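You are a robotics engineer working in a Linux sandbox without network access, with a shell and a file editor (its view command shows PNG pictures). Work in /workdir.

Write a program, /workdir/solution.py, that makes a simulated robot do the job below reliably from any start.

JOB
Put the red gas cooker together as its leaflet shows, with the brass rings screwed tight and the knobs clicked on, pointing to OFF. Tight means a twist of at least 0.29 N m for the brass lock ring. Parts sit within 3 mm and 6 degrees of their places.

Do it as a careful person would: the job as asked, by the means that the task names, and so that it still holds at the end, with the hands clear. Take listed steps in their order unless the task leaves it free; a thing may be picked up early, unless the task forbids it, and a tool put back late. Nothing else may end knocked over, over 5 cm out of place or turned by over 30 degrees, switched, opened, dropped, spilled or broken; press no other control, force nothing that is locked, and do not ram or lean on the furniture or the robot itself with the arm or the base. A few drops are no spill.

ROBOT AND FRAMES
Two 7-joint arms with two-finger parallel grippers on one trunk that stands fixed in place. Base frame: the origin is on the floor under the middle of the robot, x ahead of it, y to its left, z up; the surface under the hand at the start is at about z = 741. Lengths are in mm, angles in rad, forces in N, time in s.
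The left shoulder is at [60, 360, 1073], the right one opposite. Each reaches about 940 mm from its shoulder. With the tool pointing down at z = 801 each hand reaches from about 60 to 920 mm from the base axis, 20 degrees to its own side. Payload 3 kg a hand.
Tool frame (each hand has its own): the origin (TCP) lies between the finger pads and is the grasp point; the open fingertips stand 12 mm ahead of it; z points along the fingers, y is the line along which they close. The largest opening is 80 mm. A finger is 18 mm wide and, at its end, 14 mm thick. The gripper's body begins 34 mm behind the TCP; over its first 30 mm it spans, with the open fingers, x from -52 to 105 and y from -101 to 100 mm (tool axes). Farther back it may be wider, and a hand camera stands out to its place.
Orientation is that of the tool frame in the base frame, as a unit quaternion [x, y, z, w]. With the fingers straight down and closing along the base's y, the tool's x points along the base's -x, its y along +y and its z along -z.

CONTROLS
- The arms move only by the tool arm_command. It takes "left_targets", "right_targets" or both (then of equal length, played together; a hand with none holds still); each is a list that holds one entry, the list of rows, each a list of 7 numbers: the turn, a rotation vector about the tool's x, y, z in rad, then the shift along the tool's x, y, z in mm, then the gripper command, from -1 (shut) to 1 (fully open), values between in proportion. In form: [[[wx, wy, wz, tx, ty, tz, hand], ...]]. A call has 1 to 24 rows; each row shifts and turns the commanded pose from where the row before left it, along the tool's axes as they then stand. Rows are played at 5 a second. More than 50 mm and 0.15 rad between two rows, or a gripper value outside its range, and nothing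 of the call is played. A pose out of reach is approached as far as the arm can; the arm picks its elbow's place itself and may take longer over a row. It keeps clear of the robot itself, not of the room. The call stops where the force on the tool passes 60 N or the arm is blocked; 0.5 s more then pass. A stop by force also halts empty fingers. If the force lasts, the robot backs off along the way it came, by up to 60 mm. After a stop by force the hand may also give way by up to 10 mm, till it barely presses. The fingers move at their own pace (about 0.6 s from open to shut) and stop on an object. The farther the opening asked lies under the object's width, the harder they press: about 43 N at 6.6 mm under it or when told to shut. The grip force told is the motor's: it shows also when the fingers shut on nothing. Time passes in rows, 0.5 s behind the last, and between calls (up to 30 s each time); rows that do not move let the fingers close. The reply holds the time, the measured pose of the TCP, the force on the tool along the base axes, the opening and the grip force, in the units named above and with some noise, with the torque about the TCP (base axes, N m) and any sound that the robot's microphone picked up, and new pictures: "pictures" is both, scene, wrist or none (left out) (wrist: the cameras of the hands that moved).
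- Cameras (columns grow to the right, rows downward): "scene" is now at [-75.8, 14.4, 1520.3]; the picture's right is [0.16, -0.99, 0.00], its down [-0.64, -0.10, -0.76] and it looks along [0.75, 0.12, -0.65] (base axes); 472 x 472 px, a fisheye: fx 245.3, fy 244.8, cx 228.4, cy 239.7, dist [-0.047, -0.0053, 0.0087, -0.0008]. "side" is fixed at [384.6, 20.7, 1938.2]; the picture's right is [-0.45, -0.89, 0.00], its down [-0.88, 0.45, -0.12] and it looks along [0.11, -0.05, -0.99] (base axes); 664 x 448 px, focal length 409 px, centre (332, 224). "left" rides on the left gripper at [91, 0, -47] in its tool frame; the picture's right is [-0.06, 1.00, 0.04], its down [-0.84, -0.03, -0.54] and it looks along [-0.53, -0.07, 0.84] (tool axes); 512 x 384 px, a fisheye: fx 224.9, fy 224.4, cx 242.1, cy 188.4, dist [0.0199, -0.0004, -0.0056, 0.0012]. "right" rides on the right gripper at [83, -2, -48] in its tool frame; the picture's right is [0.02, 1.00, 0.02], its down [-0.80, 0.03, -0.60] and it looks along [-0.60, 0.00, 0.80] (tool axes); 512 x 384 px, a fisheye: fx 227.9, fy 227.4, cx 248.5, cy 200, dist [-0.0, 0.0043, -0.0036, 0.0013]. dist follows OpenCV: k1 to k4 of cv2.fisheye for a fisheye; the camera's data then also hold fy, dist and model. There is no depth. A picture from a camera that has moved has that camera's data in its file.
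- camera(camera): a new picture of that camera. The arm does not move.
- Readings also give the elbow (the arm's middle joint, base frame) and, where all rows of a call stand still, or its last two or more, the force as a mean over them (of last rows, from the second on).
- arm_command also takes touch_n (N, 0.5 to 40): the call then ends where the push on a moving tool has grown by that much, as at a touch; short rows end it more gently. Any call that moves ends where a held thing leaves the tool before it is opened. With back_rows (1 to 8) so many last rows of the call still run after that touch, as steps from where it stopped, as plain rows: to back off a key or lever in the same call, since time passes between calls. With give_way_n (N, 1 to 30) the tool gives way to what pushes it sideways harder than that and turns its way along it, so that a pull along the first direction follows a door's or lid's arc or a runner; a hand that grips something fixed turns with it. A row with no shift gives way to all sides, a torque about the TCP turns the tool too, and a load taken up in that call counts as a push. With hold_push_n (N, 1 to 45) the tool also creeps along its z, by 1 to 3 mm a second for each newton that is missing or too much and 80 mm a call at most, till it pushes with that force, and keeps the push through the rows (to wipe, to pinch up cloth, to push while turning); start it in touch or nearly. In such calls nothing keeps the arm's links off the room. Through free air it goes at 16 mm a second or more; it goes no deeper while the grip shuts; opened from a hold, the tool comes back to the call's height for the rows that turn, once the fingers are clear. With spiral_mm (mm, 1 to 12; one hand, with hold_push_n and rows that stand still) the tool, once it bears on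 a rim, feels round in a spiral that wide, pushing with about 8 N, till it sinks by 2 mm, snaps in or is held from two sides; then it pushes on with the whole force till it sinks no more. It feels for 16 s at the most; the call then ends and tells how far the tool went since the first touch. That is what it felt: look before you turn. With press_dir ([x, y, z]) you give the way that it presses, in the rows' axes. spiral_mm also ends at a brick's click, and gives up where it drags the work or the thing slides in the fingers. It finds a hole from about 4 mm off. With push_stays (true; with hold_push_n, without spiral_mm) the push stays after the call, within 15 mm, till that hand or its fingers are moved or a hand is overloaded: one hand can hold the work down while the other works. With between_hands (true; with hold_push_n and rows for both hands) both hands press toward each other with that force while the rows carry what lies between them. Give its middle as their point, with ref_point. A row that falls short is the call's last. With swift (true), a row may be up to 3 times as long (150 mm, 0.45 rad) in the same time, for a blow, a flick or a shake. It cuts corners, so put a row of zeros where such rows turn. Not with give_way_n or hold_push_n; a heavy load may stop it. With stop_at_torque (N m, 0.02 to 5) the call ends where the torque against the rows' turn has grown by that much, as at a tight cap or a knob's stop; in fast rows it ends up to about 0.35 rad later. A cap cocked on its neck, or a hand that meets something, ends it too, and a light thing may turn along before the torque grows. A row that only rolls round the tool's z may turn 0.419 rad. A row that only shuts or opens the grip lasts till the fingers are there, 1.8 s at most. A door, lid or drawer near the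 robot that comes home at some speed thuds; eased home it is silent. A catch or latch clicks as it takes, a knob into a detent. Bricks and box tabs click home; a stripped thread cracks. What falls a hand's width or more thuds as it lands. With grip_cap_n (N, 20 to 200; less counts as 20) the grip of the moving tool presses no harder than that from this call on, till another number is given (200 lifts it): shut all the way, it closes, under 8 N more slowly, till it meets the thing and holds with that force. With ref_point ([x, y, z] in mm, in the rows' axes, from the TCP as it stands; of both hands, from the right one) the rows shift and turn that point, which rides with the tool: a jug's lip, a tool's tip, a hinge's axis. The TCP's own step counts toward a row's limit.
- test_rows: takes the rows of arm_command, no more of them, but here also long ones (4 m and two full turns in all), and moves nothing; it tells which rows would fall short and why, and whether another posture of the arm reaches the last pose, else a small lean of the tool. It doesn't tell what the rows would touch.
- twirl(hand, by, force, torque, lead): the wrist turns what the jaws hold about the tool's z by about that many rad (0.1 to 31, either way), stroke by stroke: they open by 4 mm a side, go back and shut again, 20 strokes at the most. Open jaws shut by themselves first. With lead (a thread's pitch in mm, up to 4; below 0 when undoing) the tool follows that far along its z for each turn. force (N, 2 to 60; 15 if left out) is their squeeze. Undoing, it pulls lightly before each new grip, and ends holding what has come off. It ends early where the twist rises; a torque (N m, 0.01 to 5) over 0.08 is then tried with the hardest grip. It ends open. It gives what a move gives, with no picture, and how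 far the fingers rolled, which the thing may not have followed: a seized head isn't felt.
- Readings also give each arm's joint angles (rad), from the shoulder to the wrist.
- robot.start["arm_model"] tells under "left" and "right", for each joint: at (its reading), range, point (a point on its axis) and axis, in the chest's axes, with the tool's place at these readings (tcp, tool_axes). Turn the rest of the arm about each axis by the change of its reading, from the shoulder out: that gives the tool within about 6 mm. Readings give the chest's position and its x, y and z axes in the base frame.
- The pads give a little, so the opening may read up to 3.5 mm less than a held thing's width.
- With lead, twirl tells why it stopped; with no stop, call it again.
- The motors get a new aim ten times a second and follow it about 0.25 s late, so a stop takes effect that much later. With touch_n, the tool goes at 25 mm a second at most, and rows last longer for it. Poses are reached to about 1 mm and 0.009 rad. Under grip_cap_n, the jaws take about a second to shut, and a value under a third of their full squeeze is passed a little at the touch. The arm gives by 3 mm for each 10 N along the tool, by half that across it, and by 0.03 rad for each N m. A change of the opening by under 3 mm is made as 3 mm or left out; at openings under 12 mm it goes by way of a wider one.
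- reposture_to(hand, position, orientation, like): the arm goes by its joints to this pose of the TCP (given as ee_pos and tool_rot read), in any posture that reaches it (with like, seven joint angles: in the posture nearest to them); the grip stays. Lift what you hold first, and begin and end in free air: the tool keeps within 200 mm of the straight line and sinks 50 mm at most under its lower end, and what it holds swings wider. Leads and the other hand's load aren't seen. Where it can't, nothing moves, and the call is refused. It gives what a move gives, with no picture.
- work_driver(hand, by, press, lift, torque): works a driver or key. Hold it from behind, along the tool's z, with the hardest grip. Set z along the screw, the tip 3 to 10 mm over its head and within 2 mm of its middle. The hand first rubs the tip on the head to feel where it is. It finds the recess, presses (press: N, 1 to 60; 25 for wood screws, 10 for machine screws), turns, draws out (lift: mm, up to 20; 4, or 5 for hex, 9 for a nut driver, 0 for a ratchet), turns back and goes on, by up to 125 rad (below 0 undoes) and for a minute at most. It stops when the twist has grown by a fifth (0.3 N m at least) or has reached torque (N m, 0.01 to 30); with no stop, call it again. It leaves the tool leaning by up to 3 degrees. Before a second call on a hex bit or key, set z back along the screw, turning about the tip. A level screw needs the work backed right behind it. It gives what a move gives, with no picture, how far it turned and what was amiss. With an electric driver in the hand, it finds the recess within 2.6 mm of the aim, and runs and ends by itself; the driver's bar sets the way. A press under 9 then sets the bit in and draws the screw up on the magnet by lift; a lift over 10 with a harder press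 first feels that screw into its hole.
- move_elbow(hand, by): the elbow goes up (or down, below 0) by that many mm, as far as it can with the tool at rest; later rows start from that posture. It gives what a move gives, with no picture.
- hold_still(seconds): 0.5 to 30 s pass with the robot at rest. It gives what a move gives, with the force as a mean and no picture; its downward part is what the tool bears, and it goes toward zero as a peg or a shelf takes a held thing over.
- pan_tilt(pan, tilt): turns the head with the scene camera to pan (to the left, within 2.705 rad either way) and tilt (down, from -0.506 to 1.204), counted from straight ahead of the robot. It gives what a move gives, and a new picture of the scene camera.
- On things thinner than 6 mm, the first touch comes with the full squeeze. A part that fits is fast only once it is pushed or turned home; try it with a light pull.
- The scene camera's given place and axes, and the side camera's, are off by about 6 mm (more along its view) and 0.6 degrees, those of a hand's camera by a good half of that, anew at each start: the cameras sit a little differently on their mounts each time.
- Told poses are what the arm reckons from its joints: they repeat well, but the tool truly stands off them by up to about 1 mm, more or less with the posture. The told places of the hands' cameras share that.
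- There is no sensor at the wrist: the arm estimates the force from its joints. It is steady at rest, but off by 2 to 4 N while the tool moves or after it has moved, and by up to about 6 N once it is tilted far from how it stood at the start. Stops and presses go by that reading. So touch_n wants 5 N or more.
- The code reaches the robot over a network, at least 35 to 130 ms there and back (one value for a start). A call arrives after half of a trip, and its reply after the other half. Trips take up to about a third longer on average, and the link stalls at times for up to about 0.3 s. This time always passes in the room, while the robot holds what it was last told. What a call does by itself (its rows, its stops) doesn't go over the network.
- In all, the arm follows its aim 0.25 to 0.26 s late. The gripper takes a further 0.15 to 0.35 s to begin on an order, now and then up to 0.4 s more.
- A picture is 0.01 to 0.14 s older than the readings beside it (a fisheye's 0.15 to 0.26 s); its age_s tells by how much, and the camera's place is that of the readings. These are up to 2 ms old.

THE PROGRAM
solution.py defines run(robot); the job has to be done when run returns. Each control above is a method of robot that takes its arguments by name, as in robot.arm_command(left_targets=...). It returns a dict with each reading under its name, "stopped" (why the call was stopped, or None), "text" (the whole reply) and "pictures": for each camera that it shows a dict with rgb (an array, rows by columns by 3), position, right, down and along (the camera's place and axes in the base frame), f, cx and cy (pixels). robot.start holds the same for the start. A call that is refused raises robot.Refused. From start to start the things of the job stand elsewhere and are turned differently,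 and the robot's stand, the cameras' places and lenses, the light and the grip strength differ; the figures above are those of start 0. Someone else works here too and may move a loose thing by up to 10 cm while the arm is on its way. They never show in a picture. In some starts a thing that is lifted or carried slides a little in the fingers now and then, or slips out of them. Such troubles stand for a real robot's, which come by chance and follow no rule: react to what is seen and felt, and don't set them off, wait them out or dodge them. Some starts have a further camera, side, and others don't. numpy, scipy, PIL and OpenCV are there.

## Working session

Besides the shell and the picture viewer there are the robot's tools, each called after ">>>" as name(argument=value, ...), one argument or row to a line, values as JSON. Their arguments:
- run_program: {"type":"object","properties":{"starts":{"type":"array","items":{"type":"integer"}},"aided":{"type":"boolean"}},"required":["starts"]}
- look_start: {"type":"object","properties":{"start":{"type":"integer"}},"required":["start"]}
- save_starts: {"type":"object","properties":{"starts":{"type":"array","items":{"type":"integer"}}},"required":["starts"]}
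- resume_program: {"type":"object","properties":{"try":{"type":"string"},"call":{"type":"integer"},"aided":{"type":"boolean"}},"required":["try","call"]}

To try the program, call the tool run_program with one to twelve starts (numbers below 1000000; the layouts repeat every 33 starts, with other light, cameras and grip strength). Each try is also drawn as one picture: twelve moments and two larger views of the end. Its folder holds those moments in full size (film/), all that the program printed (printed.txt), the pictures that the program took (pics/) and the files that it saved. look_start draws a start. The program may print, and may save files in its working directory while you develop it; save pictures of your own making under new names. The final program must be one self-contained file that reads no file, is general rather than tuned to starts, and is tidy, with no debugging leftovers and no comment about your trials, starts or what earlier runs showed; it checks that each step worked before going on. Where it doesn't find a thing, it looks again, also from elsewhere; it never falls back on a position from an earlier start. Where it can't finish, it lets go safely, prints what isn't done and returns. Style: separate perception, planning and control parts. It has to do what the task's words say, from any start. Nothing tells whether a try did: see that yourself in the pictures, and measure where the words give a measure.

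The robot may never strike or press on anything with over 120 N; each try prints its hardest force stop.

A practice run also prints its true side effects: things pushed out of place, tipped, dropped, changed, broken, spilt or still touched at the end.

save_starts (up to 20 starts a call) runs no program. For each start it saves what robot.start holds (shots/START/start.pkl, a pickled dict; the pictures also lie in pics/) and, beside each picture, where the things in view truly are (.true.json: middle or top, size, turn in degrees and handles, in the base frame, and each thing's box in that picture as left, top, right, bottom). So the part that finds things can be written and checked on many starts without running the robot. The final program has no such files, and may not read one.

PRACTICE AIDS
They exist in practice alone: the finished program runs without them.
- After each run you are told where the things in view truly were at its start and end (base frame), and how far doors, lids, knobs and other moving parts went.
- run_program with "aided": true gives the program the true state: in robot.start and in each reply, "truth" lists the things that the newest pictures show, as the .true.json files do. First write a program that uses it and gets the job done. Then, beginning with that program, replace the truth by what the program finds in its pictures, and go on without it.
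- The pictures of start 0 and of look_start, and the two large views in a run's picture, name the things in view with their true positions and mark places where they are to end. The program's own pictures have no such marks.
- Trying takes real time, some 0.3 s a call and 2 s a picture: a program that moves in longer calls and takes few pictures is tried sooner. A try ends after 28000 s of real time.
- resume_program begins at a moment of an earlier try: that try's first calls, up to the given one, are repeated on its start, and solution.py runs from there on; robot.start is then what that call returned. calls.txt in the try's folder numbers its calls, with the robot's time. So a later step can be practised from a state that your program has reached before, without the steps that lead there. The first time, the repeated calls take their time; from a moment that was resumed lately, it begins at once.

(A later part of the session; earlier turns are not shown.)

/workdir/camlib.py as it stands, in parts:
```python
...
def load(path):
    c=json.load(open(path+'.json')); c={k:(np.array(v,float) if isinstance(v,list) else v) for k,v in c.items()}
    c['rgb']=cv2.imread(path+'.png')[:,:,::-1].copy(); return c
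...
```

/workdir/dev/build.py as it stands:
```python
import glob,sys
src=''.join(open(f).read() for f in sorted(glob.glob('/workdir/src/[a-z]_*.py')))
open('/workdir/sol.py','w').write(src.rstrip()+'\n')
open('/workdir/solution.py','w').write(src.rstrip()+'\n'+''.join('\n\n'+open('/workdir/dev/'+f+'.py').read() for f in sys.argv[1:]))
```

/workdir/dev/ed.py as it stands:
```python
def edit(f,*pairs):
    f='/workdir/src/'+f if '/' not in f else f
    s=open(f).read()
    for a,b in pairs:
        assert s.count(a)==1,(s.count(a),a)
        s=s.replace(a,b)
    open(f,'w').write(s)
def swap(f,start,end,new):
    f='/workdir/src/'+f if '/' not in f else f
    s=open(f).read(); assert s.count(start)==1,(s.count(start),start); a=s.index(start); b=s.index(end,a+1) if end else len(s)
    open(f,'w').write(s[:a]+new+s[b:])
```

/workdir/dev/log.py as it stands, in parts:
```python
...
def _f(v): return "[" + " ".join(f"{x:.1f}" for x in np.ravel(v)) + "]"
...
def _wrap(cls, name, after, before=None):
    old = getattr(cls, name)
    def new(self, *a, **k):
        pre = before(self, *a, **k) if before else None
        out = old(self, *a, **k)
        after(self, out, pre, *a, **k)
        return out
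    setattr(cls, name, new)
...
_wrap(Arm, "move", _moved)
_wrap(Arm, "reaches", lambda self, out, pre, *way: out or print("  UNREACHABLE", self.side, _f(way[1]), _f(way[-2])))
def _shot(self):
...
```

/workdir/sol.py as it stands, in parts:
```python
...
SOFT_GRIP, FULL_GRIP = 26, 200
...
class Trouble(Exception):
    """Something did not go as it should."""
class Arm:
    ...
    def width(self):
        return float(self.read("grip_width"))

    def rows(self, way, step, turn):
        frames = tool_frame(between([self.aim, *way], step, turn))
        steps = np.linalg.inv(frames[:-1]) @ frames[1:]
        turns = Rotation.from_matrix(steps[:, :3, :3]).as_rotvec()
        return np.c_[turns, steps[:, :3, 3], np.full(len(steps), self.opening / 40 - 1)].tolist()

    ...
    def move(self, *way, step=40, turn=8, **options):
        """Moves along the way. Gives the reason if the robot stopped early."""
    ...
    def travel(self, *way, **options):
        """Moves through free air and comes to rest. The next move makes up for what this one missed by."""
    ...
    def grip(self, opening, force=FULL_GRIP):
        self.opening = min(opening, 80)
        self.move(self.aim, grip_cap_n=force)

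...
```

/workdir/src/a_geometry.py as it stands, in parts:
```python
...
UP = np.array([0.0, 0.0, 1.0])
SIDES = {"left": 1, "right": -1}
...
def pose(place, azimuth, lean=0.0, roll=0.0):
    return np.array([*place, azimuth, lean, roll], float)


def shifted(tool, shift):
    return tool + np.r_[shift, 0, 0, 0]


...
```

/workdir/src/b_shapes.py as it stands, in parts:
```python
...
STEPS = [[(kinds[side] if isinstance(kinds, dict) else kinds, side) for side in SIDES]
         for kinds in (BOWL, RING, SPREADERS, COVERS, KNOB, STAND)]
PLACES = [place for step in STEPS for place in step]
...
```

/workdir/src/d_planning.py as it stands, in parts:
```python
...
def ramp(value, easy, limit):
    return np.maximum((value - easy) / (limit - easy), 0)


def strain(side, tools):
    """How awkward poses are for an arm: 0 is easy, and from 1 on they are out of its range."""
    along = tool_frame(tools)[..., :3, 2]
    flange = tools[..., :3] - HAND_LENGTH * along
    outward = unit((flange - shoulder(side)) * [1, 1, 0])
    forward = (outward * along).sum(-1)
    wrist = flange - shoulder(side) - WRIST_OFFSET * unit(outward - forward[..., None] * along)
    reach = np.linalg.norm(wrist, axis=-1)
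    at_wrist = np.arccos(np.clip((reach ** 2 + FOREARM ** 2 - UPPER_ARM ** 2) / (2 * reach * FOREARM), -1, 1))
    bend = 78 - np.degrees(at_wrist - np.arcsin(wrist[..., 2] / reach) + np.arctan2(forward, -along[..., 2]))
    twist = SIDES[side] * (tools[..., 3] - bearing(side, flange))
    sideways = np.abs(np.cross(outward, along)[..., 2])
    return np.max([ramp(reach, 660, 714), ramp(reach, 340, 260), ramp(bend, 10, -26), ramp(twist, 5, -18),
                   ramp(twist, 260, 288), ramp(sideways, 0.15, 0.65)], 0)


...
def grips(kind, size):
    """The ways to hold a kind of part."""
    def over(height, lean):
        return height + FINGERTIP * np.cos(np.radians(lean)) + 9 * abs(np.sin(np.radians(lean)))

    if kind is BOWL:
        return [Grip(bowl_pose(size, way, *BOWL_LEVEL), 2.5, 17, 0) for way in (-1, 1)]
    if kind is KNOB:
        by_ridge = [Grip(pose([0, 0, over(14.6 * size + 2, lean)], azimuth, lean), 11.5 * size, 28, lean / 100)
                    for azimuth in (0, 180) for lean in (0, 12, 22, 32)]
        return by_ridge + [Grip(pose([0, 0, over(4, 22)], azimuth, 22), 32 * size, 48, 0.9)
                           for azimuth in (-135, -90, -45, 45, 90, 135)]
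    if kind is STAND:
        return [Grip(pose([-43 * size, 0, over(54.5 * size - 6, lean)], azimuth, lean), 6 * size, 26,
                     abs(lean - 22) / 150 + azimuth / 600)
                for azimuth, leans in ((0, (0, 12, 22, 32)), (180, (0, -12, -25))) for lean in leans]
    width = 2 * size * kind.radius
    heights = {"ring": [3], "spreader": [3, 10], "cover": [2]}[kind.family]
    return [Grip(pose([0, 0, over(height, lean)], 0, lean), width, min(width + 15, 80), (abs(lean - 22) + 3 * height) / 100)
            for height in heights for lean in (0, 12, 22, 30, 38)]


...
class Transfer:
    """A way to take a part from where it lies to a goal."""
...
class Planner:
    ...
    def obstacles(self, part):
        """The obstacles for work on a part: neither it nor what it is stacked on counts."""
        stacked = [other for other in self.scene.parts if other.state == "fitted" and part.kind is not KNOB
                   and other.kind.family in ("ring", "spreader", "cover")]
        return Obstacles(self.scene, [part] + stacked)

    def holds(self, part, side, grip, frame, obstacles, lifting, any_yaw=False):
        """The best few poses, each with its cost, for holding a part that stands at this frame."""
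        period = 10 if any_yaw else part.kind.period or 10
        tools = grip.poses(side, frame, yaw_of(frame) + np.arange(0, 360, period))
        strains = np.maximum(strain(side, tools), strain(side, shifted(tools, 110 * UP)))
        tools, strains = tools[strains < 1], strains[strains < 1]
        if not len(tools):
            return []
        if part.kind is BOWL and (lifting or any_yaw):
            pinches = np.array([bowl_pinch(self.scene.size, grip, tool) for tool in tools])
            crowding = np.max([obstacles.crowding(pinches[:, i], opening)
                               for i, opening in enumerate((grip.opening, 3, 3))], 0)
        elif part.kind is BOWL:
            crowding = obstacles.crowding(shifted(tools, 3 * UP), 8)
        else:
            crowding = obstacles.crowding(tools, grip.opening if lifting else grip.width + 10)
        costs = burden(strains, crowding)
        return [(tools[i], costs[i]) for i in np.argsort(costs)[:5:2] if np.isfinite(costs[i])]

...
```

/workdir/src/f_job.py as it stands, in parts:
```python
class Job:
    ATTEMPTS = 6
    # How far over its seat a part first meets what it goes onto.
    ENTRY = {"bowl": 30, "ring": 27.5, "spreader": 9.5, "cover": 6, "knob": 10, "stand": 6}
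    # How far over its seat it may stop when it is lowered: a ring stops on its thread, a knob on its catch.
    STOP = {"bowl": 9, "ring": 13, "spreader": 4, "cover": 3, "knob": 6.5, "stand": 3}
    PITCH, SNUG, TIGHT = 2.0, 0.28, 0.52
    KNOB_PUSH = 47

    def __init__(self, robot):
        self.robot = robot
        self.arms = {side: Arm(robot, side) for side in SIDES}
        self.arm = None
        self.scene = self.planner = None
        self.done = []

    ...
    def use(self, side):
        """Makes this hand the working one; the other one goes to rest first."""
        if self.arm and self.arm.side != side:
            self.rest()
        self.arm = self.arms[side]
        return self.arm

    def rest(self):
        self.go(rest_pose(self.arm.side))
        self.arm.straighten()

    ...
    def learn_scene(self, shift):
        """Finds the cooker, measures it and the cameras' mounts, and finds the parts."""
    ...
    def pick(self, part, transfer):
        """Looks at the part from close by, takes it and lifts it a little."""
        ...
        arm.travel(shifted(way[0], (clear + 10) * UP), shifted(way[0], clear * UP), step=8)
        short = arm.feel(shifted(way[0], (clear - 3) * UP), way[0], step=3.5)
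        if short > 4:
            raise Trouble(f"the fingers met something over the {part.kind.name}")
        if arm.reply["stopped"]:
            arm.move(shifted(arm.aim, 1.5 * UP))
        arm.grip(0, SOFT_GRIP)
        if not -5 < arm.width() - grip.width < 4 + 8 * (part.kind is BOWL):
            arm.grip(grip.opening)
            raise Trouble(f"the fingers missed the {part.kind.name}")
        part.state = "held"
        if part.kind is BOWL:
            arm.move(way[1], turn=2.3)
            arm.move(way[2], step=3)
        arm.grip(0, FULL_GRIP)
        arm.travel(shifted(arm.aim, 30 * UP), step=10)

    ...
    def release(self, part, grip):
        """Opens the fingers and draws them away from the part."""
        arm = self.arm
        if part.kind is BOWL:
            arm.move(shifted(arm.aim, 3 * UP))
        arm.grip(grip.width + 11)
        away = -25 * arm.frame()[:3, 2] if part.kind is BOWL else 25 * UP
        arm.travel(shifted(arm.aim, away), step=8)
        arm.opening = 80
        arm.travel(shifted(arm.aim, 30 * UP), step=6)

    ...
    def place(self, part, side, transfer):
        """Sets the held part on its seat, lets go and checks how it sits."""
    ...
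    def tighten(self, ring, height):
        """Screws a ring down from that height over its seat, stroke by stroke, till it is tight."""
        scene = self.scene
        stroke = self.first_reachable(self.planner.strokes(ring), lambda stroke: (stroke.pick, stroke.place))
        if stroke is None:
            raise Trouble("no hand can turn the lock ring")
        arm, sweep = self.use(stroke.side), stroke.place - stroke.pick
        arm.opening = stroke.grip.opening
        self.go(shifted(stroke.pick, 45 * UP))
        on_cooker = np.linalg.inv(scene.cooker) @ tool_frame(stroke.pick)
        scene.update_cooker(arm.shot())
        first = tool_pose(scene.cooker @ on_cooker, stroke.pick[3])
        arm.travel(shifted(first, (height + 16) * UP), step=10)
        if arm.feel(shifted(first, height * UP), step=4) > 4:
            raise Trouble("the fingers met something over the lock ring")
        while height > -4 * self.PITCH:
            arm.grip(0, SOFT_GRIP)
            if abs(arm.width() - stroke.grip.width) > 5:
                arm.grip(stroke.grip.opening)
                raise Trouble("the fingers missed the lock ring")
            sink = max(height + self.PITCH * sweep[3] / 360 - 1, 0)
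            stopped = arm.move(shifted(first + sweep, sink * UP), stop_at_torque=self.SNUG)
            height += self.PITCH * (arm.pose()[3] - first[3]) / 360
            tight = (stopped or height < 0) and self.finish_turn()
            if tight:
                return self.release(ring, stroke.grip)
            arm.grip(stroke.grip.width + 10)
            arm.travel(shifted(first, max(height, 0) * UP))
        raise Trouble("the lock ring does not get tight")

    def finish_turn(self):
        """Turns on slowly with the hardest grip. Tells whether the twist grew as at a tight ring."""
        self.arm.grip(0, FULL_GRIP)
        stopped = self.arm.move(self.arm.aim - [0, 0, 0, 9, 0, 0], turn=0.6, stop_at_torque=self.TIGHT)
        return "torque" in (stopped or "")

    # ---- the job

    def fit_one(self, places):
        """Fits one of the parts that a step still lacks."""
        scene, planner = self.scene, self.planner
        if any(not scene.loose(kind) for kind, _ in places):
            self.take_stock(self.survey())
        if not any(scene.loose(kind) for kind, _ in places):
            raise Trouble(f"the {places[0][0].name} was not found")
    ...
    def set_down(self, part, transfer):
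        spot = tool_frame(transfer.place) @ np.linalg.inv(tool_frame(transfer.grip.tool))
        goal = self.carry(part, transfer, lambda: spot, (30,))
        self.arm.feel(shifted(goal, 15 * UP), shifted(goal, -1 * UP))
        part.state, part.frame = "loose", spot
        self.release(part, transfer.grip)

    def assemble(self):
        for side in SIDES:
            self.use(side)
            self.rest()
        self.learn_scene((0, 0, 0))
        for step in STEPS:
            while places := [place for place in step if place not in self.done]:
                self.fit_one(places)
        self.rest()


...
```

```bash
cd /workdir/dev && python - <<'E'
from ed import *
edit('d_planning.py',
("""ramp(twist, 260, 288), ramp(sideways, 0.15, 0.65)], 0)""","""ramp(twist, 260, 288), ramp(sideways, 0.15, 0.65), ramp(-SIDES[side] * flange[..., 1], 0, 280)], 0)"""),
("""            crowding = np.max([obstacles.crowding(pinches""","""            strains = np.maximum(strains, strain(side, pinches[:, 0]))
            crowding = np.max([obstacles.crowding(pinches"""),
('"ring": [3]','"ring": [4]'))
swap('f_job.py','        while height > -4 * self.PITCH:','    # ---- the job','''        while height > -3 * self.PITCH:
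            late = height < 0.9 * self.PITCH
            start = shifted(first, max(height, 0) * UP)
            arm.opening = stroke.grip.width + 10
            arm.travel(start)
            arm.grip(0, self.TURNING_GRIP)
            if abs(arm.width() - stroke.grip.width) > 5:
                raise Trouble("the fingers missed the lock ring")
            snug = self.turn(min(sweep, 75) if late else sweep, 3 if late else 8, self.SNUG)
            height += self.PITCH * (arm.aim[3] - start[3]) / 360
            if snug:
                arm.grip(stroke.grip.width + 10)
                arm.travel(shifted(first, max(height, 0) * UP) - [0, 0, 0, sweep / 4, 0, 0])
            if snug or height < 0:
                arm.grip(0, FULL_GRIP)
                if all(self.turn(9, 0.6, self.TIGHT) for _ in range(2)):
                    return self.release(ring, stroke.grip)
            arm.grip(stroke.grip.width + 10)
        raise Trouble("the lock ring does not get tight")

    def turn(self, angle, pace, torque):
        """Turns the held ring clockwise, bearing on it so that the cooker does not turn along.

        Tells whether the twist grew by that torque.
        """
        arm, start = self.arm, self.arm.aim
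        arm.move(shifted(start, -self.BEARING * UP), step=3)
        stopped = arm.move(arm.aim - [0, 0, self.PITCH * angle / 360, angle, 0, 0], turn=pace, stop_at_torque=torque)
        if stopped and "torque" not in stopped:
            raise Trouble(f"the lock ring could not be turned: {stopped}")
        if not stopped:
            arm.move(shifted(arm.aim, self.BEARING * UP))
        return bool(stopped)

''')
edit('f_job.py',
("arm, sweep = self.use(stroke.side), stroke.place - stroke.pick","arm, sweep = self.use(stroke.side), stroke.pick[3] - stroke.place[3]"),
("    PITCH, SNUG, TIGHT = 2.0, 0.28, 0.52\n","    PITCH, SNUG, TIGHT, TURNING_GRIP, BEARING = 2.0, 0.33, 0.55, 36, 6\n"),
("""        part.state = "held"
""","""        part.state = "held"
        self.load = part, Transfer(arm.side, grip, goal, goal, 0)
"""),
("""        arm.grip(grip.width + 11)
""","""        arm.grip(grip.width + 11)
        self.load = None
"""),
("        self.arm = None\n","        self.arm = self.load = None\n"),
("""            arm.grip(grip.opening)
            raise Trouble(f"the fingers missed""","""            raise Trouble(f"the fingers missed"""))
swap('f_job.py','    def assemble(self):',None,'''    def free_hand(self):
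        """After a trouble: puts back what the working hand holds, or notes that it is lost, and clears the hand."""
        arm = self.arm
        arm.aim = arm.pose()
        if self.load and arm.width() > 0.4:
            with suppress(Trouble):
                arm.travel(shifted(arm.aim, 40 * UP), step=8)
                return self.set_down(*self.load)
        if self.load:
            self.scene.parts.remove(self.load[0])
            self.load = None
        arm.grip(arm.width() + 12 * (arm.opening == 0))
        arm.move(shifted(arm.aim, 50 * UP), step=8)

    def assemble(self):
        for side in SIDES:
            self.use(side)
        self.learn_scene((0, 0, 0))
        for step in STEPS:
            for _ in range(2 + self.ATTEMPTS):
                places = [place for place in step if place not in self.done]
                if not places:
                    break
                try:
                    self.fit_one(places)
                except Trouble:
                    self.free_hand()
            else:
                break
        self.rest()
        print("not done:", [(kind.name, side) for kind, side in PLACES if (kind, side) not in self.done])


def run(robot):
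    Job(robot).assemble()
''')
edit('/workdir/dev/log.py',
('''_wrap(Arm, "reaches", lambda self, out, pre, *way: out or print("  UNREACHABLE", self.side, _f(way[1]), _f(way[-2])))''',
'''_wrap(Arm, "reaches", lambda self, out, pre, *way: out or print("  UNREACHABLE", self.side, _f(way[1]), _f(way[-2]), len(self.rows(way, 1000, 70)), self.robot.test_rows(**{self.side + "_targets": [self.rows(way, 1000, 70)]})["text"].replace("\\n", "|")[:400]))'''))
open('/workdir/dev/log.py','a').write('''
import builtins
_log = open("log.txt", "w")
def print(*a):
    builtins.print(*a, file=_log, flush=True)
_run = run
def run(robot):
    import traceback
    try: _run(robot)
    except Exception: print("CRASH", traceback.format_exc())
    builtins.print("".join(l[:110] for l in open("log.txt") if l.startswith(("TROUBLE", "CRASH", "not done", "Not done")))[-500:])
''')
E
cd ..; python dev/build.py log; ls -la --time-style=full-iso runs/020_start36/ | head -20
```

```text
total 9332
drwxr-xr-x  4 agent agent    4096 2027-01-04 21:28:08.173885310 +0000 .
drwxr-xr-x 34 agent agent    4096 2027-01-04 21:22:34.365900301 +0000 ..
-rw-r--r--  1 agent agent    3495 1970-01-01 00:00:00.000000000 +0000 calls.txt
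drwxr-xr-x  2 agent agent    4096 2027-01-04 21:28:08.157885310 +0000 film
-rw-r--r--  1 agent agent 1090319 1970-01-01 00:00:00.000000000 +0000 film.png
drwxr-xr-x  2 agent agent    4096 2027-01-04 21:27:51.981886037 +0000 pics
-rw-r--r--  1 agent agent   20927 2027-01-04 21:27:52.201886027 +0000 printed.txt
-rw-r--r--  1 agent agent  274289 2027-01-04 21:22:38.725056564 +0000 s001.pkl
-rw-r--r--  1 agent agent  270142 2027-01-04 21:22:40.285491487 +0000 s002.pkl
-rw-r--r--  1 agent agent  289549 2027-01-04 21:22:41.970393927 +0000 s003.pkl
-rw-r--r--  1 agent agent  293065 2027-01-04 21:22:43.538994608 +0000 s004.pkl
-rw-r--r--  1 agent agent  284732 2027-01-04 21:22:46.059151075 +0000 s005.pkl
-rw-r--r--  1 agent agent  296349 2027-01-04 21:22:47.630583658 +0000 s006.pkl
-rw-r--r--  1 agent agent  298865 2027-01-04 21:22:49.297332348 +0000 s007.pkl
-rw-r--r--  1 agent agent  288827 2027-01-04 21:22:50.629250100 +0000 s008.pkl
-rw-r--r--  1 agent agent  308765 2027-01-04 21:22:54.679950445 +0000 s009.pkl
-rw-r--r--  1 agent agent  310020 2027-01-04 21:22:56.387860964 +0000 s010.pkl
-rw-r--r--  1 agent agent  310615 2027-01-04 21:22:58.280374903 +0000 s011.pkl
-rw-r--r--  1 agent agent  284910 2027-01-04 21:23:03.194421535 +0000 s012.pkl
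```

>>> run_program(
  starts=[35,36,37,39,40,51],
  aided=true,
)

```text
start 35: the program ran to its end; ended at 630 s after 417 calls; force stops 0; side effects: none; picture: runs/021_start35/film.png
truly, at the start (base frame, mm): gas cooker middle [779.0, -14.0, 782.0], turned -90.0 degrees; drip bowl middle [539.0, 236.0, 746.0], turned 119.0 degrees; large flame spreader middle [538.0, -119.0, 751.0], turned 77.0 degrees; large burner cover middle [613.0, 74.0, 745.0], turned 73.0 degrees; round pot stand middle [805.0, 328.0, 771.0], turned -87.0 degrees; drip bowl middle [558.0, -332.0, 746.0], turned 87.0 degrees; small flame spreader middle [557.0, 126.0, 751.0], turned -116.0 degrees; small burner cover middle [450.0, -17.0, 745.0], turned -108.0 degrees; round pot stand middle [873.0, -315.0, 771.0], turned 64.0 degrees; brass lock ring middle [480.0, -184.0, 746.0], turned 67.0 degrees; cooker knob middle [616.0, -169.0, 753.0], turned 95.0 degrees; brass lock ring middle [637.0, -50.0, 746.0], turned -153.0 degrees; cooker knob middle [666.0, 205.0, 753.0], turned 83.0 degrees; brass dome middle [657.0, 427.0, 748.0], turned 114.0 degrees; wooden crank grip middle [602.0, 486.0, 760.0], turned 46.0 degrees; thumb nut middle [745.0, 428.0, 747.0], turned 100.0 degrees
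truly, at the end (base frame, mm): gas cooker middle [779.0, -13.0, 782.0], turned -90.0 degrees; drip bowl middle [800.0, 86.0, 802.0], turned -143.0 degrees; large flame spreader middle [538.0, -119.0, 751.0], turned 77.0 degrees; large burner cover middle [613.0, 74.0, 745.0], turned 73.0 degrees; round pot stand middle [805.0, 328.0, 771.0], turned -87.0 degrees; drip bowl middle [799.0, -94.0, 802.0], turned -113.0 degrees; small flame spreader middle [557.0, 126.0, 751.0], turned -116.0 degrees; small burner cover middle [450.0, -17.0, 745.0], turned -108.0 degrees; round pot stand middle [873.0, -315.0, 771.0], turned 64.0 degrees; brass lock ring middle [798.0, -93.0, 805.0], turned 15.0 degrees; cooker knob middle [616.0, -169.0, 753.0], turned 95.0 degrees; brass lock ring middle [800.0, 87.0, 812.0], turned -147.0 degrees; cooker knob middle [666.0, 205.0, 753.0], turned 83.0 degrees; wooden crank grip middle [602.0, 486.0, 760.0], turned 46.0 degrees; brass dome middle [657.0, 427.0, 748.0], turned 114.0 degrees; nylon spacer middle [642.0, 591.0, 749.0], turned -91.0 degrees
TROUBLE the drip bowl stopped 26 mm over its seat
TROUBLE no hand can take the lock ring
TROUBLE no hand can turn the lock ring
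TROUBLE the lock ring was not found
TROUBLE the lock ring was not found
TROUBLE the lock ring was not found
TROUBLE the lock ring was not found
TROUBLE the lock ring was not found
not done: [('lock ring', 'left'), ('large flame spreader', 'left'), ('small flame spreader', 'right'), ('large

start 36: the program ran to its end; ended at 604 s after 368 calls; force stops 0; side effects: none; picture: runs/021_start36/film.png
truly, at the start (base frame, mm): gas cooker middle [765.0, 102.0, 776.0], turned -82.0 degrees; drip bowl middle [593.0, 446.0, 742.0], turned 71.0 degrees; large flame spreader middle [559.0, -42.0, 746.0], turned 29.0 degrees; large burner cover middle [540.0, 75.0, 741.0], turned 117.0 degrees; round pot stand middle [837.0, 426.0, 765.0], turned -104.0 degrees; drip bowl middle [607.0, -213.0, 742.0], turned -108.0 degrees; small flame spreader middle [748.0, -181.0, 746.0], turned -2.0 degrees; small burner cover middle [415.0, 116.0, 741.0], turned 84.0 degrees; round pot stand middle [886.0, -212.0, 765.0], turned 72.0 degrees; brass lock ring middle [414.0, -23.0, 742.0], turned 111.0 degrees; cooker knob middle [574.0, 192.0, 748.0], turned -45.0 degrees; brass lock ring middle [443.0, -110.0, 742.0], turned 54.0 degrees; cooker knob middle [481.0, 244.0, 748.0], turned 136.0 degrees; wooden crank grip middle [505.0, 587.0, 755.0], turned 116.0 degrees; brass dome middle [584.0, 569.0, 744.0], turned 69.0 degrees; thumb nut middle [658.0, 562.0, 742.0], turned 83.0 degrees
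truly, at the end (base frame, mm): gas cooker middle [761.0, 101.0, 776.0], turned -86.0 degrees; drip bowl middle [773.0, 198.0, 795.0], turned -65.0 degrees; large flame spreader middle [559.0, -42.0, 746.0], turned 29.0 degrees; large burner cover middle [540.0, 75.0, 741.0], turned 117.0 degrees; round pot stand middle [837.0, 426.0, 765.0], turned -104.0 degrees; drip bowl middle [786.0, 25.0, 795.0], turned 57.0 degrees; small flame spreader middle [748.0, -181.0, 746.0], turned -2.0 degrees; small burner cover middle [415.0, 116.0, 741.0], turned 84.0 degrees; round pot stand middle [886.0, -212.0, 765.0], turned 72.0 degrees; brass lock ring middle [774.0, 197.0, 798.0], turned 48.0 degrees; cooker knob middle [574.0, 192.0, 748.0], turned -45.0 degrees; brass lock ring middle [786.0, 26.0, 804.0], turned -152.0 degrees; cooker knob middle [481.0, 244.0, 748.0], turned 136.0 degrees; wooden crank grip middle [505.0, 587.0, 755.0], turned 116.0 degrees; brass dome middle [584.0, 569.0, 744.0], turned 69.0 degrees; nylon spacer middle [532.0, 654.0, 744.0], turned -40.0 degrees
TROUBLE no hand can turn the lock ring
TROUBLE the lock ring was not found
TROUBLE the lock ring was not found
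TROUBLE the lock ring was not found
TROUBLE the lock ring was not found
TROUBLE the lock ring was not found
TROUBLE the lock ring was not found
not done: [('lock ring', 'right'), ('large flame spreader', 'left'), ('small flame spreader', 'right'), ('larg

start 37: the program ran to its end; ended at 2559 s after 1698 calls; force stops 1, the hardest at 60 N; side effects: none; picture: runs/021_start37/film.png
truly, at the start (base frame, mm): gas cooker middle [764.0, -66.0, 787.0], turned -101.0 degrees; drip bowl middle [535.0, 243.0, 752.0], turned -179.0 degrees; large flame spreader middle [546.0, -101.0, 757.0], turned -13.0 degrees; large burner cover middle [589.0, 35.0, 751.0], turned 114.0 degrees; round pot stand middle [770.0, 277.0, 776.0], turned -95.0 degrees; drip bowl middle [565.0, -393.0, 752.0], turned 113.0 degrees; small flame spreader middle [444.0, 45.0, 757.0], turned -168.0 degrees; small burner cover middle [604.0, 170.0, 751.0], turned -44.0 degrees; round pot stand middle [740.0, -395.0, 776.0], turned -166.0 degrees; brass lock ring middle [443.0, -52.0, 752.0], turned -70.0 degrees; cooker knob middle [452.0, -113.0, 759.0], turned 50.0 degrees; brass lock ring middle [533.0, 92.0, 752.0], turned 129.0 degrees; cooker knob middle [527.0, -184.0, 759.0], turned -56.0 degrees; thumb nut middle [705.0, 393.0, 752.0], turned 91.0 degrees; brass dome middle [635.0, 425.0, 754.0], turned 92.0 degrees; thumb nut middle [679.0, 472.0, 752.0], turned 86.0 degrees
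truly, at the end (base frame, mm): gas cooker middle [765.0, -66.0, 787.0], turned -101.0 degrees; drip bowl middle [802.0, 25.0, 807.0], turned 10.0 degrees; large flame spreader middle [546.0, -101.0, 757.0], turned -13.0 degrees; large burner cover middle [589.0, 35.0, 751.0], turned 114.0 degrees; round pot stand middle [770.0, 277.0, 776.0], turned -95.0 degrees; drip bowl middle [769.0, -147.0, 807.0], turned -118.0 degrees; small flame spreader middle [444.0, 45.0, 757.0], turned -168.0 degrees; small burner cover middle [604.0, 170.0, 751.0], turned -44.0 degrees; round pot stand middle [740.0, -395.0, 776.0], turned -166.0 degrees; brass lock ring middle [521.0, 98.0, 752.0], turned -70.0 degrees; cooker knob middle [452.0, -113.0, 759.0], turned 50.0 degrees; brass lock ring middle [802.0, 26.0, 810.0], turned -167.0 degrees; cooker knob middle [527.0, -184.0, 759.0], turned -56.0 degrees; wooden crank grip middle [616.0, 504.0, 764.0], turned 140.0 degrees; nylon spacer middle [659.0, 552.0, 754.0], turned -71.0 degrees; thumb nut middle [679.0, 472.0, 752.0], turned 86.0 degrees
not done: [('lock ring', 'right'), ('large flame spreader', 'left'), ('small flame spreader', 'right'), ('larg

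start 39: the program ran to its end; ended at 547 s after 338 calls; force stops 0; side effects: none; picture: runs/021_start39/film.png
truly, at the start (base frame, mm): gas cooker middle [743.0, 27.0, 777.0], turned -82.0 degrees; drip bowl middle [574.0, 347.0, 739.0], turned 118.0 degrees; large flame spreader middle [421.0, -70.0, 743.0], turned -59.0 degrees; large burner cover middle [569.0, 87.0, 738.0], turned 82.0 degrees; round pot stand middle [829.0, 348.0, 765.0], turned -169.0 degrees; drip bowl middle [549.0, -330.0, 739.0], turned 86.0 degrees; small flame spreader middle [573.0, -166.0, 743.0], turned -157.0 degrees; small burner cover middle [493.0, 37.0, 738.0], turned 3.0 degrees; round pot stand middle [800.0, -299.0, 765.0], turned 123.0 degrees; brass lock ring middle [448.0, 90.0, 739.0], turned 22.0 degrees; cooker knob middle [557.0, 238.0, 746.0], turned -87.0 degrees; brass lock ring middle [401.0, 234.0, 739.0], turned 145.0 degrees; cooker knob middle [493.0, -48.0, 746.0], turned 129.0 degrees; brass dome middle [532.0, 444.0, 739.0], turned 62.0 degrees; wooden crank grip middle [528.0, 508.0, 750.0], turned 79.0 degrees
truly, at the end (base frame, mm): gas cooker middle [743.0, 27.0, 777.0], turned -82.0 degrees; drip bowl middle [775.0, -54.0, 798.0], turned 66.0 degrees; large flame spreader middle [421.0, -70.0, 743.0], turned -59.0 degrees; large burner cover middle [569.0, 87.0, 738.0], turned 82.0 degrees; round pot stand middle [829.0, 348.0, 765.0], turned -169.0 degrees; drip bowl middle [749.0, 136.0, 798.0], turned 163.0 degrees; small flame spreader middle [573.0, -166.0, 743.0], turned -157.0 degrees; small burner cover middle [493.0, 37.0, 738.0], turned 3.0 degrees; round pot stand middle [800.0, -299.0, 765.0],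 turned 123.0 degrees; brass lock ring middle [750.0, 136.0, 802.0], turned -91.0 degrees; cooker knob middle [557.0, 238.0, 746.0], turned -87.0 degrees; brass lock ring middle [775.0, -54.0, 808.0], turned -17.0 degrees; cooker knob middle [493.0, -48.0, 746.0], turned 129.0 degrees; wooden crank grip middle [528.0, 508.0, 750.0], turned 79.0 degrees; brass dome middle [532.0, 444.0, 739.0], turned 62.0 degrees; thumb nut middle [583.0, 553.0, 738.0], turned 64.0 degrees
TROUBLE no hand can turn the lock ring
TROUBLE the lock ring was not found
TROUBLE the lock ring was not found
TROUBLE the lock ring was not found
TROUBLE the lock ring was not found
TROUBLE the lock ring was not found
TROUBLE the lock ring was not found
not done: [('lock ring', 'right'), ('large flame spreader', 'left'), ('small flame spreader', 'right'), ('larg

start 40: the program ran to its end; ended at 371 s after 366 calls; force stops 0; side effects: none; picture: runs/021_start40/film.png
truly, at the start (base frame, mm): gas cooker middle [825.0, -209.0, 784.0], turned -96.0 degrees; drip bowl middle [670.0, 224.0, 748.0], turned -99.0 degrees; large flame spreader middle [693.0, 37.0, 753.0], turned -46.0 degrees; large burner cover middle [580.0, -94.0, 747.0], turned -167.0 degrees; round pot stand middle [878.0, 90.0, 772.0], turned 71.0 degrees; drip bowl middle [500.0, -491.0, 748.0], turned -132.0 degrees; small flame spreader middle [636.0, -314.0, 753.0], turned 33.0 degrees; small burner cover middle [549.0, 21.0, 747.0], turned -101.0 degrees; round pot stand middle [946.0, -527.0, 772.0], turned -122.0 degrees; brass lock ring middle [646.0, -197.0, 748.0], turned 160.0 degrees; cooker knob middle [469.0, -281.0, 754.0], turned 1.0 degrees; brass lock ring middle [488.0, -88.0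, 748.0], turned -174.0 degrees; cooker knob middle [516.0, -206.0, 754.0], turned 109.0 degrees; wooden crank grip middle [642.0, 378.0, 762.0], turned 57.0 degrees
truly, at the end (base frame, mm): gas cooker middle [825.0, -209.0, 784.0], turned -96.0 degrees; drip bowl middle [836.0, -291.0, 804.0], turned -98.0 degrees; large flame spreader middle [693.0, 37.0, 753.0], turned -46.0 degrees; large burner cover middle [580.0, -94.0, 747.0], turned -167.0 degrees; round pot stand middle [878.0, 90.0, 772.0], turned 71.0 degrees; drip bowl middle [857.0, -113.0, 804.0], turned 41.0 degrees; small flame spreader middle [636.0, -314.0, 753.0], turned 33.0 degrees; small burner cover middle [549.0, 21.0, 747.0], turned -101.0 degrees; round pot stand middle [946.0, -527.0, 772.0], turned -122.0 degrees; brass lock ring middle [646.0, -197.0, 748.0], turned 160.0 degrees; cooker knob middle [469.0, -281.0, 754.0], turned 1.0 degrees; brass lock ring middle [488.0, -88.0, 748.0], turned -174.0 degrees; cooker knob middle [516.0, -206.0, 754.0], turned 109.0 degrees; wooden crank grip middle [642.0, 378.0, 762.0], turned 57.0 degrees; nylon spacer middle [699.0, 403.0, 751.0], turned -74.0 degrees
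TROUBLE the left arm was stopped: stopped in row 7 (left hand): the held thing left the tool; the commanded ponot done: [('lock ring', 'left'), ('lock ring', 'right'), ('large flame spreader', 'left'), ('small flame spre

start 51: the program ran to its end; ended at 843 s after 774 calls; force stops 0; side effects: none; picture: runs/021_start51/film.png
truly, at the start (base frame, mm): gas cooker middle [832.0, -79.0, 792.0], turned -96.0 degrees; drip bowl middle [655.0, 296.0, 754.0], turned 102.0 degrees; large flame spreader middle [636.0, -90.0, 759.0], turned 95.0 degrees; large burner cover middle [684.0, 115.0, 753.0], turned -147.0 degrees; round pot stand middle [846.0, 224.0, 780.0], turned -22.0 degrees; drip bowl middle [585.0, -355.0, 754.0], turned -147.0 degrees; small flame spreader middle [590.0, 106.0, 759.0], turned 78.0 degrees; small burner cover middle [480.0, -119.0, 753.0], turned -126.0 degrees; round pot stand middle [798.0, -393.0, 780.0], turned -93.0 degrees; brass lock ring middle [626.0, 186.0, 754.0], turned 155.0 degrees; cooker knob middle [681.0, 0.0, 761.0], turned -54.0 degrees; brass lock ring middle [561.0, -71.0, 754.0], turned -9.0 degrees; cooker knob middle [676.0, -204.0, 761.0], turned 90.0 degrees; wooden crank grip middle [632.0, 425.0, 766.0], turned 75.0 degrees
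truly, at the end (base frame, mm): gas cooker middle [833.0, -80.0, 792.0], turned -97.0 degrees; drip bowl middle [866.0, 22.0, 813.0], turned -26.0 degrees; large flame spreader middle [421.0, -21.0, 759.0], turned 98.0 degrees; large burner cover middle [684.0, 115.0, 753.0], turned -147.0 degrees; round pot stand middle [846.0, 224.0, 780.0], turned -22.0 degrees; drip bowl middle [845.0, -167.0, 813.0], turned -55.0 degrees; small flame spreader middle [590.0, 106.0, 759.0], turned 78.0 degrees; small burner cover middle [480.0, -119.0, 753.0], turned -126.0 degrees; round pot stand middle [798.0, -393.0, 780.0], turned -93.0 degrees; brass lock ring middle [866.0, 22.0, 817.0], turned 94.0 degrees; cooker knob middle [681.0, 0.0, 761.0], turned -54.0 degrees; brass lock ring middle [844.0, -167.0, 817.0], turned -41.0 degrees; cooker knob middle [676.0, -204.0, 761.0], turned 90.0 degrees; wooden crank grip middle [632.0, 425.0, 766.0], turned 75.0 degrees; brass dome middle [702.0, 388.0, 755.0], turned 46.0 degrees; nylon spacer middle [719.0, 517.0, 756.0], turned -72.0 degrees
not done: [('large flame spreader', 'left'), ('small flame spreader', 'right'), ('large burner cover', 'left')
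```

```bash
cd /workdir; for s in 35 36 37 39 40 51; do echo == $s; grep -h "^PICK\|^TROUBLE" runs/021_start$s/log.txt | uniq | cut -c1-130 | head -7; grep -h UNREACH runs/021_start$s/log.txt | sed -n '1p;$p' | cut -c1-420; done
```

```text
== 35
PICK drip bowl left [596.1 246.9 756.4 100.0 0.0 37.5] [780.3 141.6 812.3 199.7 0.0 37.5] 0.95 t 65.3
PICK drip bowl right [613.0 -312.1 756.3 -250.0 0.0 37.5] [741.1 -92.4 812.5 -90.4 0.0 37.5] 0.5 t 115.6
TROUBLE the drip bowl stopped 26 mm over its seat
PICK drip bowl right [612.4 -312.7 756.5 -250.0 0.0 37.5] [740.2 -93.0 812.5 -90.2 0.0 37.5] 0.5 t 167.8
TROUBLE no hand can take the lock ring
PICK lock ring left [637.2 -49.4 758.8 -10.0 30.0 0.0] [799.0 87.1 817.7 -10.2 30.0 0.0] 0.45 t 216.6
TROUBLE no hand can turn the lock ring
  UNREACHABLE right [519.2 182.4 756.4 -20.0 0.0 37.5] [742.6 77.3 812.3 -80.3 0.0 37.5] 8 right hand would fall short: row 6, 7, 8 (row 6: the arm would meet the other arm; short by 63.0 mm and 0.279 rad; no clear posture reaches the last pose from here; it does with the tool turned by [0.087, -0.524, 0.0] rad about the base axes)
  UNREACHABLE left [799.8 88.1 814.8 195.0 0.0 0.0] [799.8 88.1 814.8 45.0 0.0 0.0] 10 left hand would fall short: row 2, 3 (row 2: the arm is stretched; short by 3.0 mm and 0.541 rad; another posture of the arm reaches the last pose)
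== 36
PICK drip bowl left [641.3 419.3 750.9 240.0 0.0 -37.5] [717.4 182.0 804.4 108.5 0.0 -37.5] 0.83 t 62.6
PICK drip bowl right [650.1 -177.5 751.6 -50.0 0.0 -37.5] [746.9 1.2 804.6 -241.7 0.0 -37.5] 0.92 t 111.1
PICK lock ring right [443.3 -110.4 753.7 -130.0 22.0 0.0] [791.9 26.0 810.3 27.6 22.0 0.0] 0.56 t 153.7
TROUBLE no hand can turn the lock ring
PICK lock ring left [414.2 -23.9 752.7 0.0 12.0 0.0] [768.1 195.6 808.9 -2.5 12.0 0.0] 0.45 t 193.4
TROUBLE the lock ring was not found
  UNREACHABLE right [650.1 -177.5 751.6 -230.0 0.0 37.5] [740.8 19.6 804.6 -81.7 0.0 37.5] 9 right hand would fall short: row 6, 7, 8, 9 (row 6: the arm would meet the other arm; short by 18.0 mm and 0.209 rad; another posture of the arm reaches the last pose)
  UNREACHABLE left [790.8 24.1 810.2 30.0 30.0 0.0] [790.8 24.1 810.2 -30.0 30.0 0.0] 8 left hand would fall short: row 3, 4, 5, 6, 7, 8 (row 3: the arm would meet the other arm; short by 156.0 mm and 0.681 rad; no clear posture reaches the last pose from here; it does with the tool turned by [-0.471, -0.157, -0.192] rad about the base axes)
== 37
PICK drip bowl right [601.6 -349.0 761.4 -220.0 0.0 37.5] [710.9 -144.2 816.2 -91.3 0.0 37.5] 1.13 t 58.0
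PICK drip bowl left [587.0 224.6 762.2 250.0 0.0 -37.5] [746.2 36.7 816.0 78.7 0.0 -37.5] 0.55 t 113.6
PICK lock ring left [532.0 92.0 764.2 140.0 22.0 0.0] [802.3 25.7 821.2 -11.4 22.0 0.0] 0.43 t 153.6
PICK lock ring left [442.7 -51.8 764.1 140.0 22.0 0.0] [520.0 100.0 764.4 139.2 22.0 0.0] 0.71 t 2380.0
PICK lock ring left [520.0 100.0 764.4 139.2 22.0 0.0] [520.0 100.0 764.4 139.2 22.0 0.0] 0.57 t 2409.7
PICK lock ring left [520.0 100.0 764.4 139.2 22.0 0.0] [520.0 100.0 764.4 139.2 22.0 0.0] 0.57 t 2434.0
PICK lock ring left [520.0 100.0 764.4 139.2 22.0 0.0] [520.0 100.0 764.4 139.2 22.0 0.0] 0.57 t 2458.6
  UNREACHABLE right [601.6 -349.0 761.4 -220.0 0.0 37.5] [712.0 -134.4 816.2 -101.3 0.0 37.5] 8 right hand would fall short: row 5, 6, 7, 8 (row 5: the arm would meet the other arm; short by 22.0 mm and 0.175 rad; no clear posture reaches the last pose from here; it does with the tool turned by [-0.052, -0.262, 0.0] rad about the base axes)
  UNREACHABLE right [520.0 100.0 763.5 -210.8 12.0 0.0] [769.5 -145.4 821.2 -60.8 12.0 0.0] 8 right hand would fall short: row 1, 2, 3, 4, 5, 6, 7, 8 (row 1: the arm would meet the other arm; short by 186.0 mm and 0.175 rad; another posture of the arm reaches the last pose)
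== 39
PICK drip bowl left [535.4 299.8 748.4 140.0 0.0 -37.5] [714.1 -52.3 808.0 87.6 0.0 -37.5] 1.17 t 63.6
PICK drip bowl left [528.0 -272.1 748.3 20.0 0.0 -37.5] [689.4 127.3 808.1 97.4 0.0 -37.5] 1.28 t 112.3
PICK lock ring left [401.3 234.1 750.4 140.0 22.0 0.0] [774.3 -55.0 812.7 -22.6 22.0 0.0] 0.36 t 147.8
TROUBLE no hand can turn the lock ring
PICK lock ring left [448.6 90.0 750.5 120.0 22.0 0.0] [750.5 135.6 813.6 7.6 22.0 0.0] 0.25 t 187.4
TROUBLE the lock ring was not found
  UNREACHABLE right [596.0 -290.3 748.3 -230.0 0.0 37.5] [691.7 116.9 808.1 -72.6 0.0 37.5] 9 right hand would fall short: row 5, 6, 7, 8, 9 (row 5: the arm would meet the other arm; short by 108.0 mm and 0.698 rad; no clear posture reaches the last pose from here)
  UNREACHABLE right [776.1 -54.7 811.1 -35.0 0.0 0.0] [776.1 -54.7 811.1 -185.0 0.0 0.0] 10 right hand would fall short: row 3, 4, 5, 6, 7, 8, 9, 10 (row 3: the arm would meet the other arm; short by 98.0 mm and 0.436 rad; no clear posture reaches the last pose from here; it does with the tool turned by [0.524, -0.052, 0.0] rad about the base axes)
== 40
PICK drip bowl left [697.7 173.6 757.7 210.0 0.0 -37.5] [586.4 166.2 758.0 233.9 0.0 -37.5] 1.53 t 57.9
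PICK drip bowl left [586.4 166.2 758.0 233.9 0.0 -37.5] [586.4 166.2 758.0 233.9 0.0 -37.5] 1.13 t 108.0
PICK drip bowl left [586.4 166.2 758.0 233.9 0.0 -37.5] [586.4 166.2 758.0 233.9 0.0 -37.5] 1.13 t 137.5
PICK drip bowl left [586.4 166.2 758.0 233.9 0.0 -37.5] [586.4 166.2 758.0 233.9 0.0 -37.5] 1.13 t 167.7
PICK drip bowl left [586.4 166.2 758.0 233.9 0.0 -37.5] [586.4 166.2 758.0 233.9 0.0 -37.5] 1.13 t 198.1
PICK drip bowl left [586.4 166.2 758.0 233.9 0.0 -37.5] [586.4 166.2 758.0 233.9 0.0 -37.5] 1.13 t 229.0
TROUBLE the left arm was stopped: stopped in row 7 (left hand): the held thing left the tool; the commanded pose is now the measur
  UNREACHABLE right [649.4 169.4 757.7 -20.0 0.0 37.5] [779.1 -283.4 813.3 -96.1 0.0 37.5] 9 right hand would fall short: row 2, 3, 4, 5, 6, 7, 8, 9 (row 2: the arm would meet the other arm; short by 117.0 mm and 0.454 rad; another posture of the arm reaches the last pose)
  UNREACHABLE right [492.4 168.0 758.0 -56.1 0.0 37.5] [820.3 -344.6 813.3 -16.1 0.0 37.5] 8 right hand would fall short: row 6, 7, 8 (row 6: the arm would meet the other arm; short by 495.0 mm and 0.576 rad; another posture of the arm reaches the last pose)
== 51
PICK drip bowl right [594.1 -295.0 763.3 -190.0 0.0 37.5] [782.3 -157.7 822.6 -96.6 0.0 37.5] 1.04 t 61.0
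PICK drip bowl left [685.6 244.2 763.6 210.0 0.0 -37.5] [805.3 30.4 822.6 83.3 0.0 -37.5] 0.8 t 115.3
PICK lock ring left [625.8 186.4 765.8 180.0 38.0 0.0] [866.1 22.2 827.4 -27.0 38.0 0.0] 0.88 t 154.3
PICK lock ring right [560.7 -69.8 764.6 -170.0 12.0 0.0] [843.3 -165.3 825.9 13.2 12.0 0.0] 0.56 t 397.1
PICK large flame spreader right [634.8 -88.9 763.7 -170.0 22.0 0.0] [460.0 40.0 764.7 -176.7 22.0 0.0] 0.95 t 603.4
PICK large flame spreader right [460.0 40.0 764.7 -176.7 22.0 0.0] [420.0 -20.0 764.7 -166.7 22.0 0.0] 0.95 t 637.5
PICK large flame spreader right [420.0 -20.0 764.7 -166.7 22.0 0.0] [460.0 40.0 764.7 -176.7 22.0 0.0] 0.91 t 666.5
  UNREACHABLE right [560.7 -69.8 765.4 -160.0 22.0 0.0] [843.3 -165.3 826.8 -6.8 22.0 0.0] 8 right hand would fall short: row 2, 3, 4, 5, 6, 7, 8 (row 2: the arm would meet the other arm; short by 55.0 mm and 0.0 rad; another posture of the arm reaches the last pose)
  UNREACHABLE left [460.0 40.0 764.7 163.3 22.0 0.0] [420.0 -20.0 764.7 173.3 22.0 0.0] 6 left hand would fall short: row 1, 2, 3, 4, 5, 6 (row 1: the arm would meet the other arm; short by 213.0 mm and 0.209 rad; no clear posture reaches the last pose from here)
```

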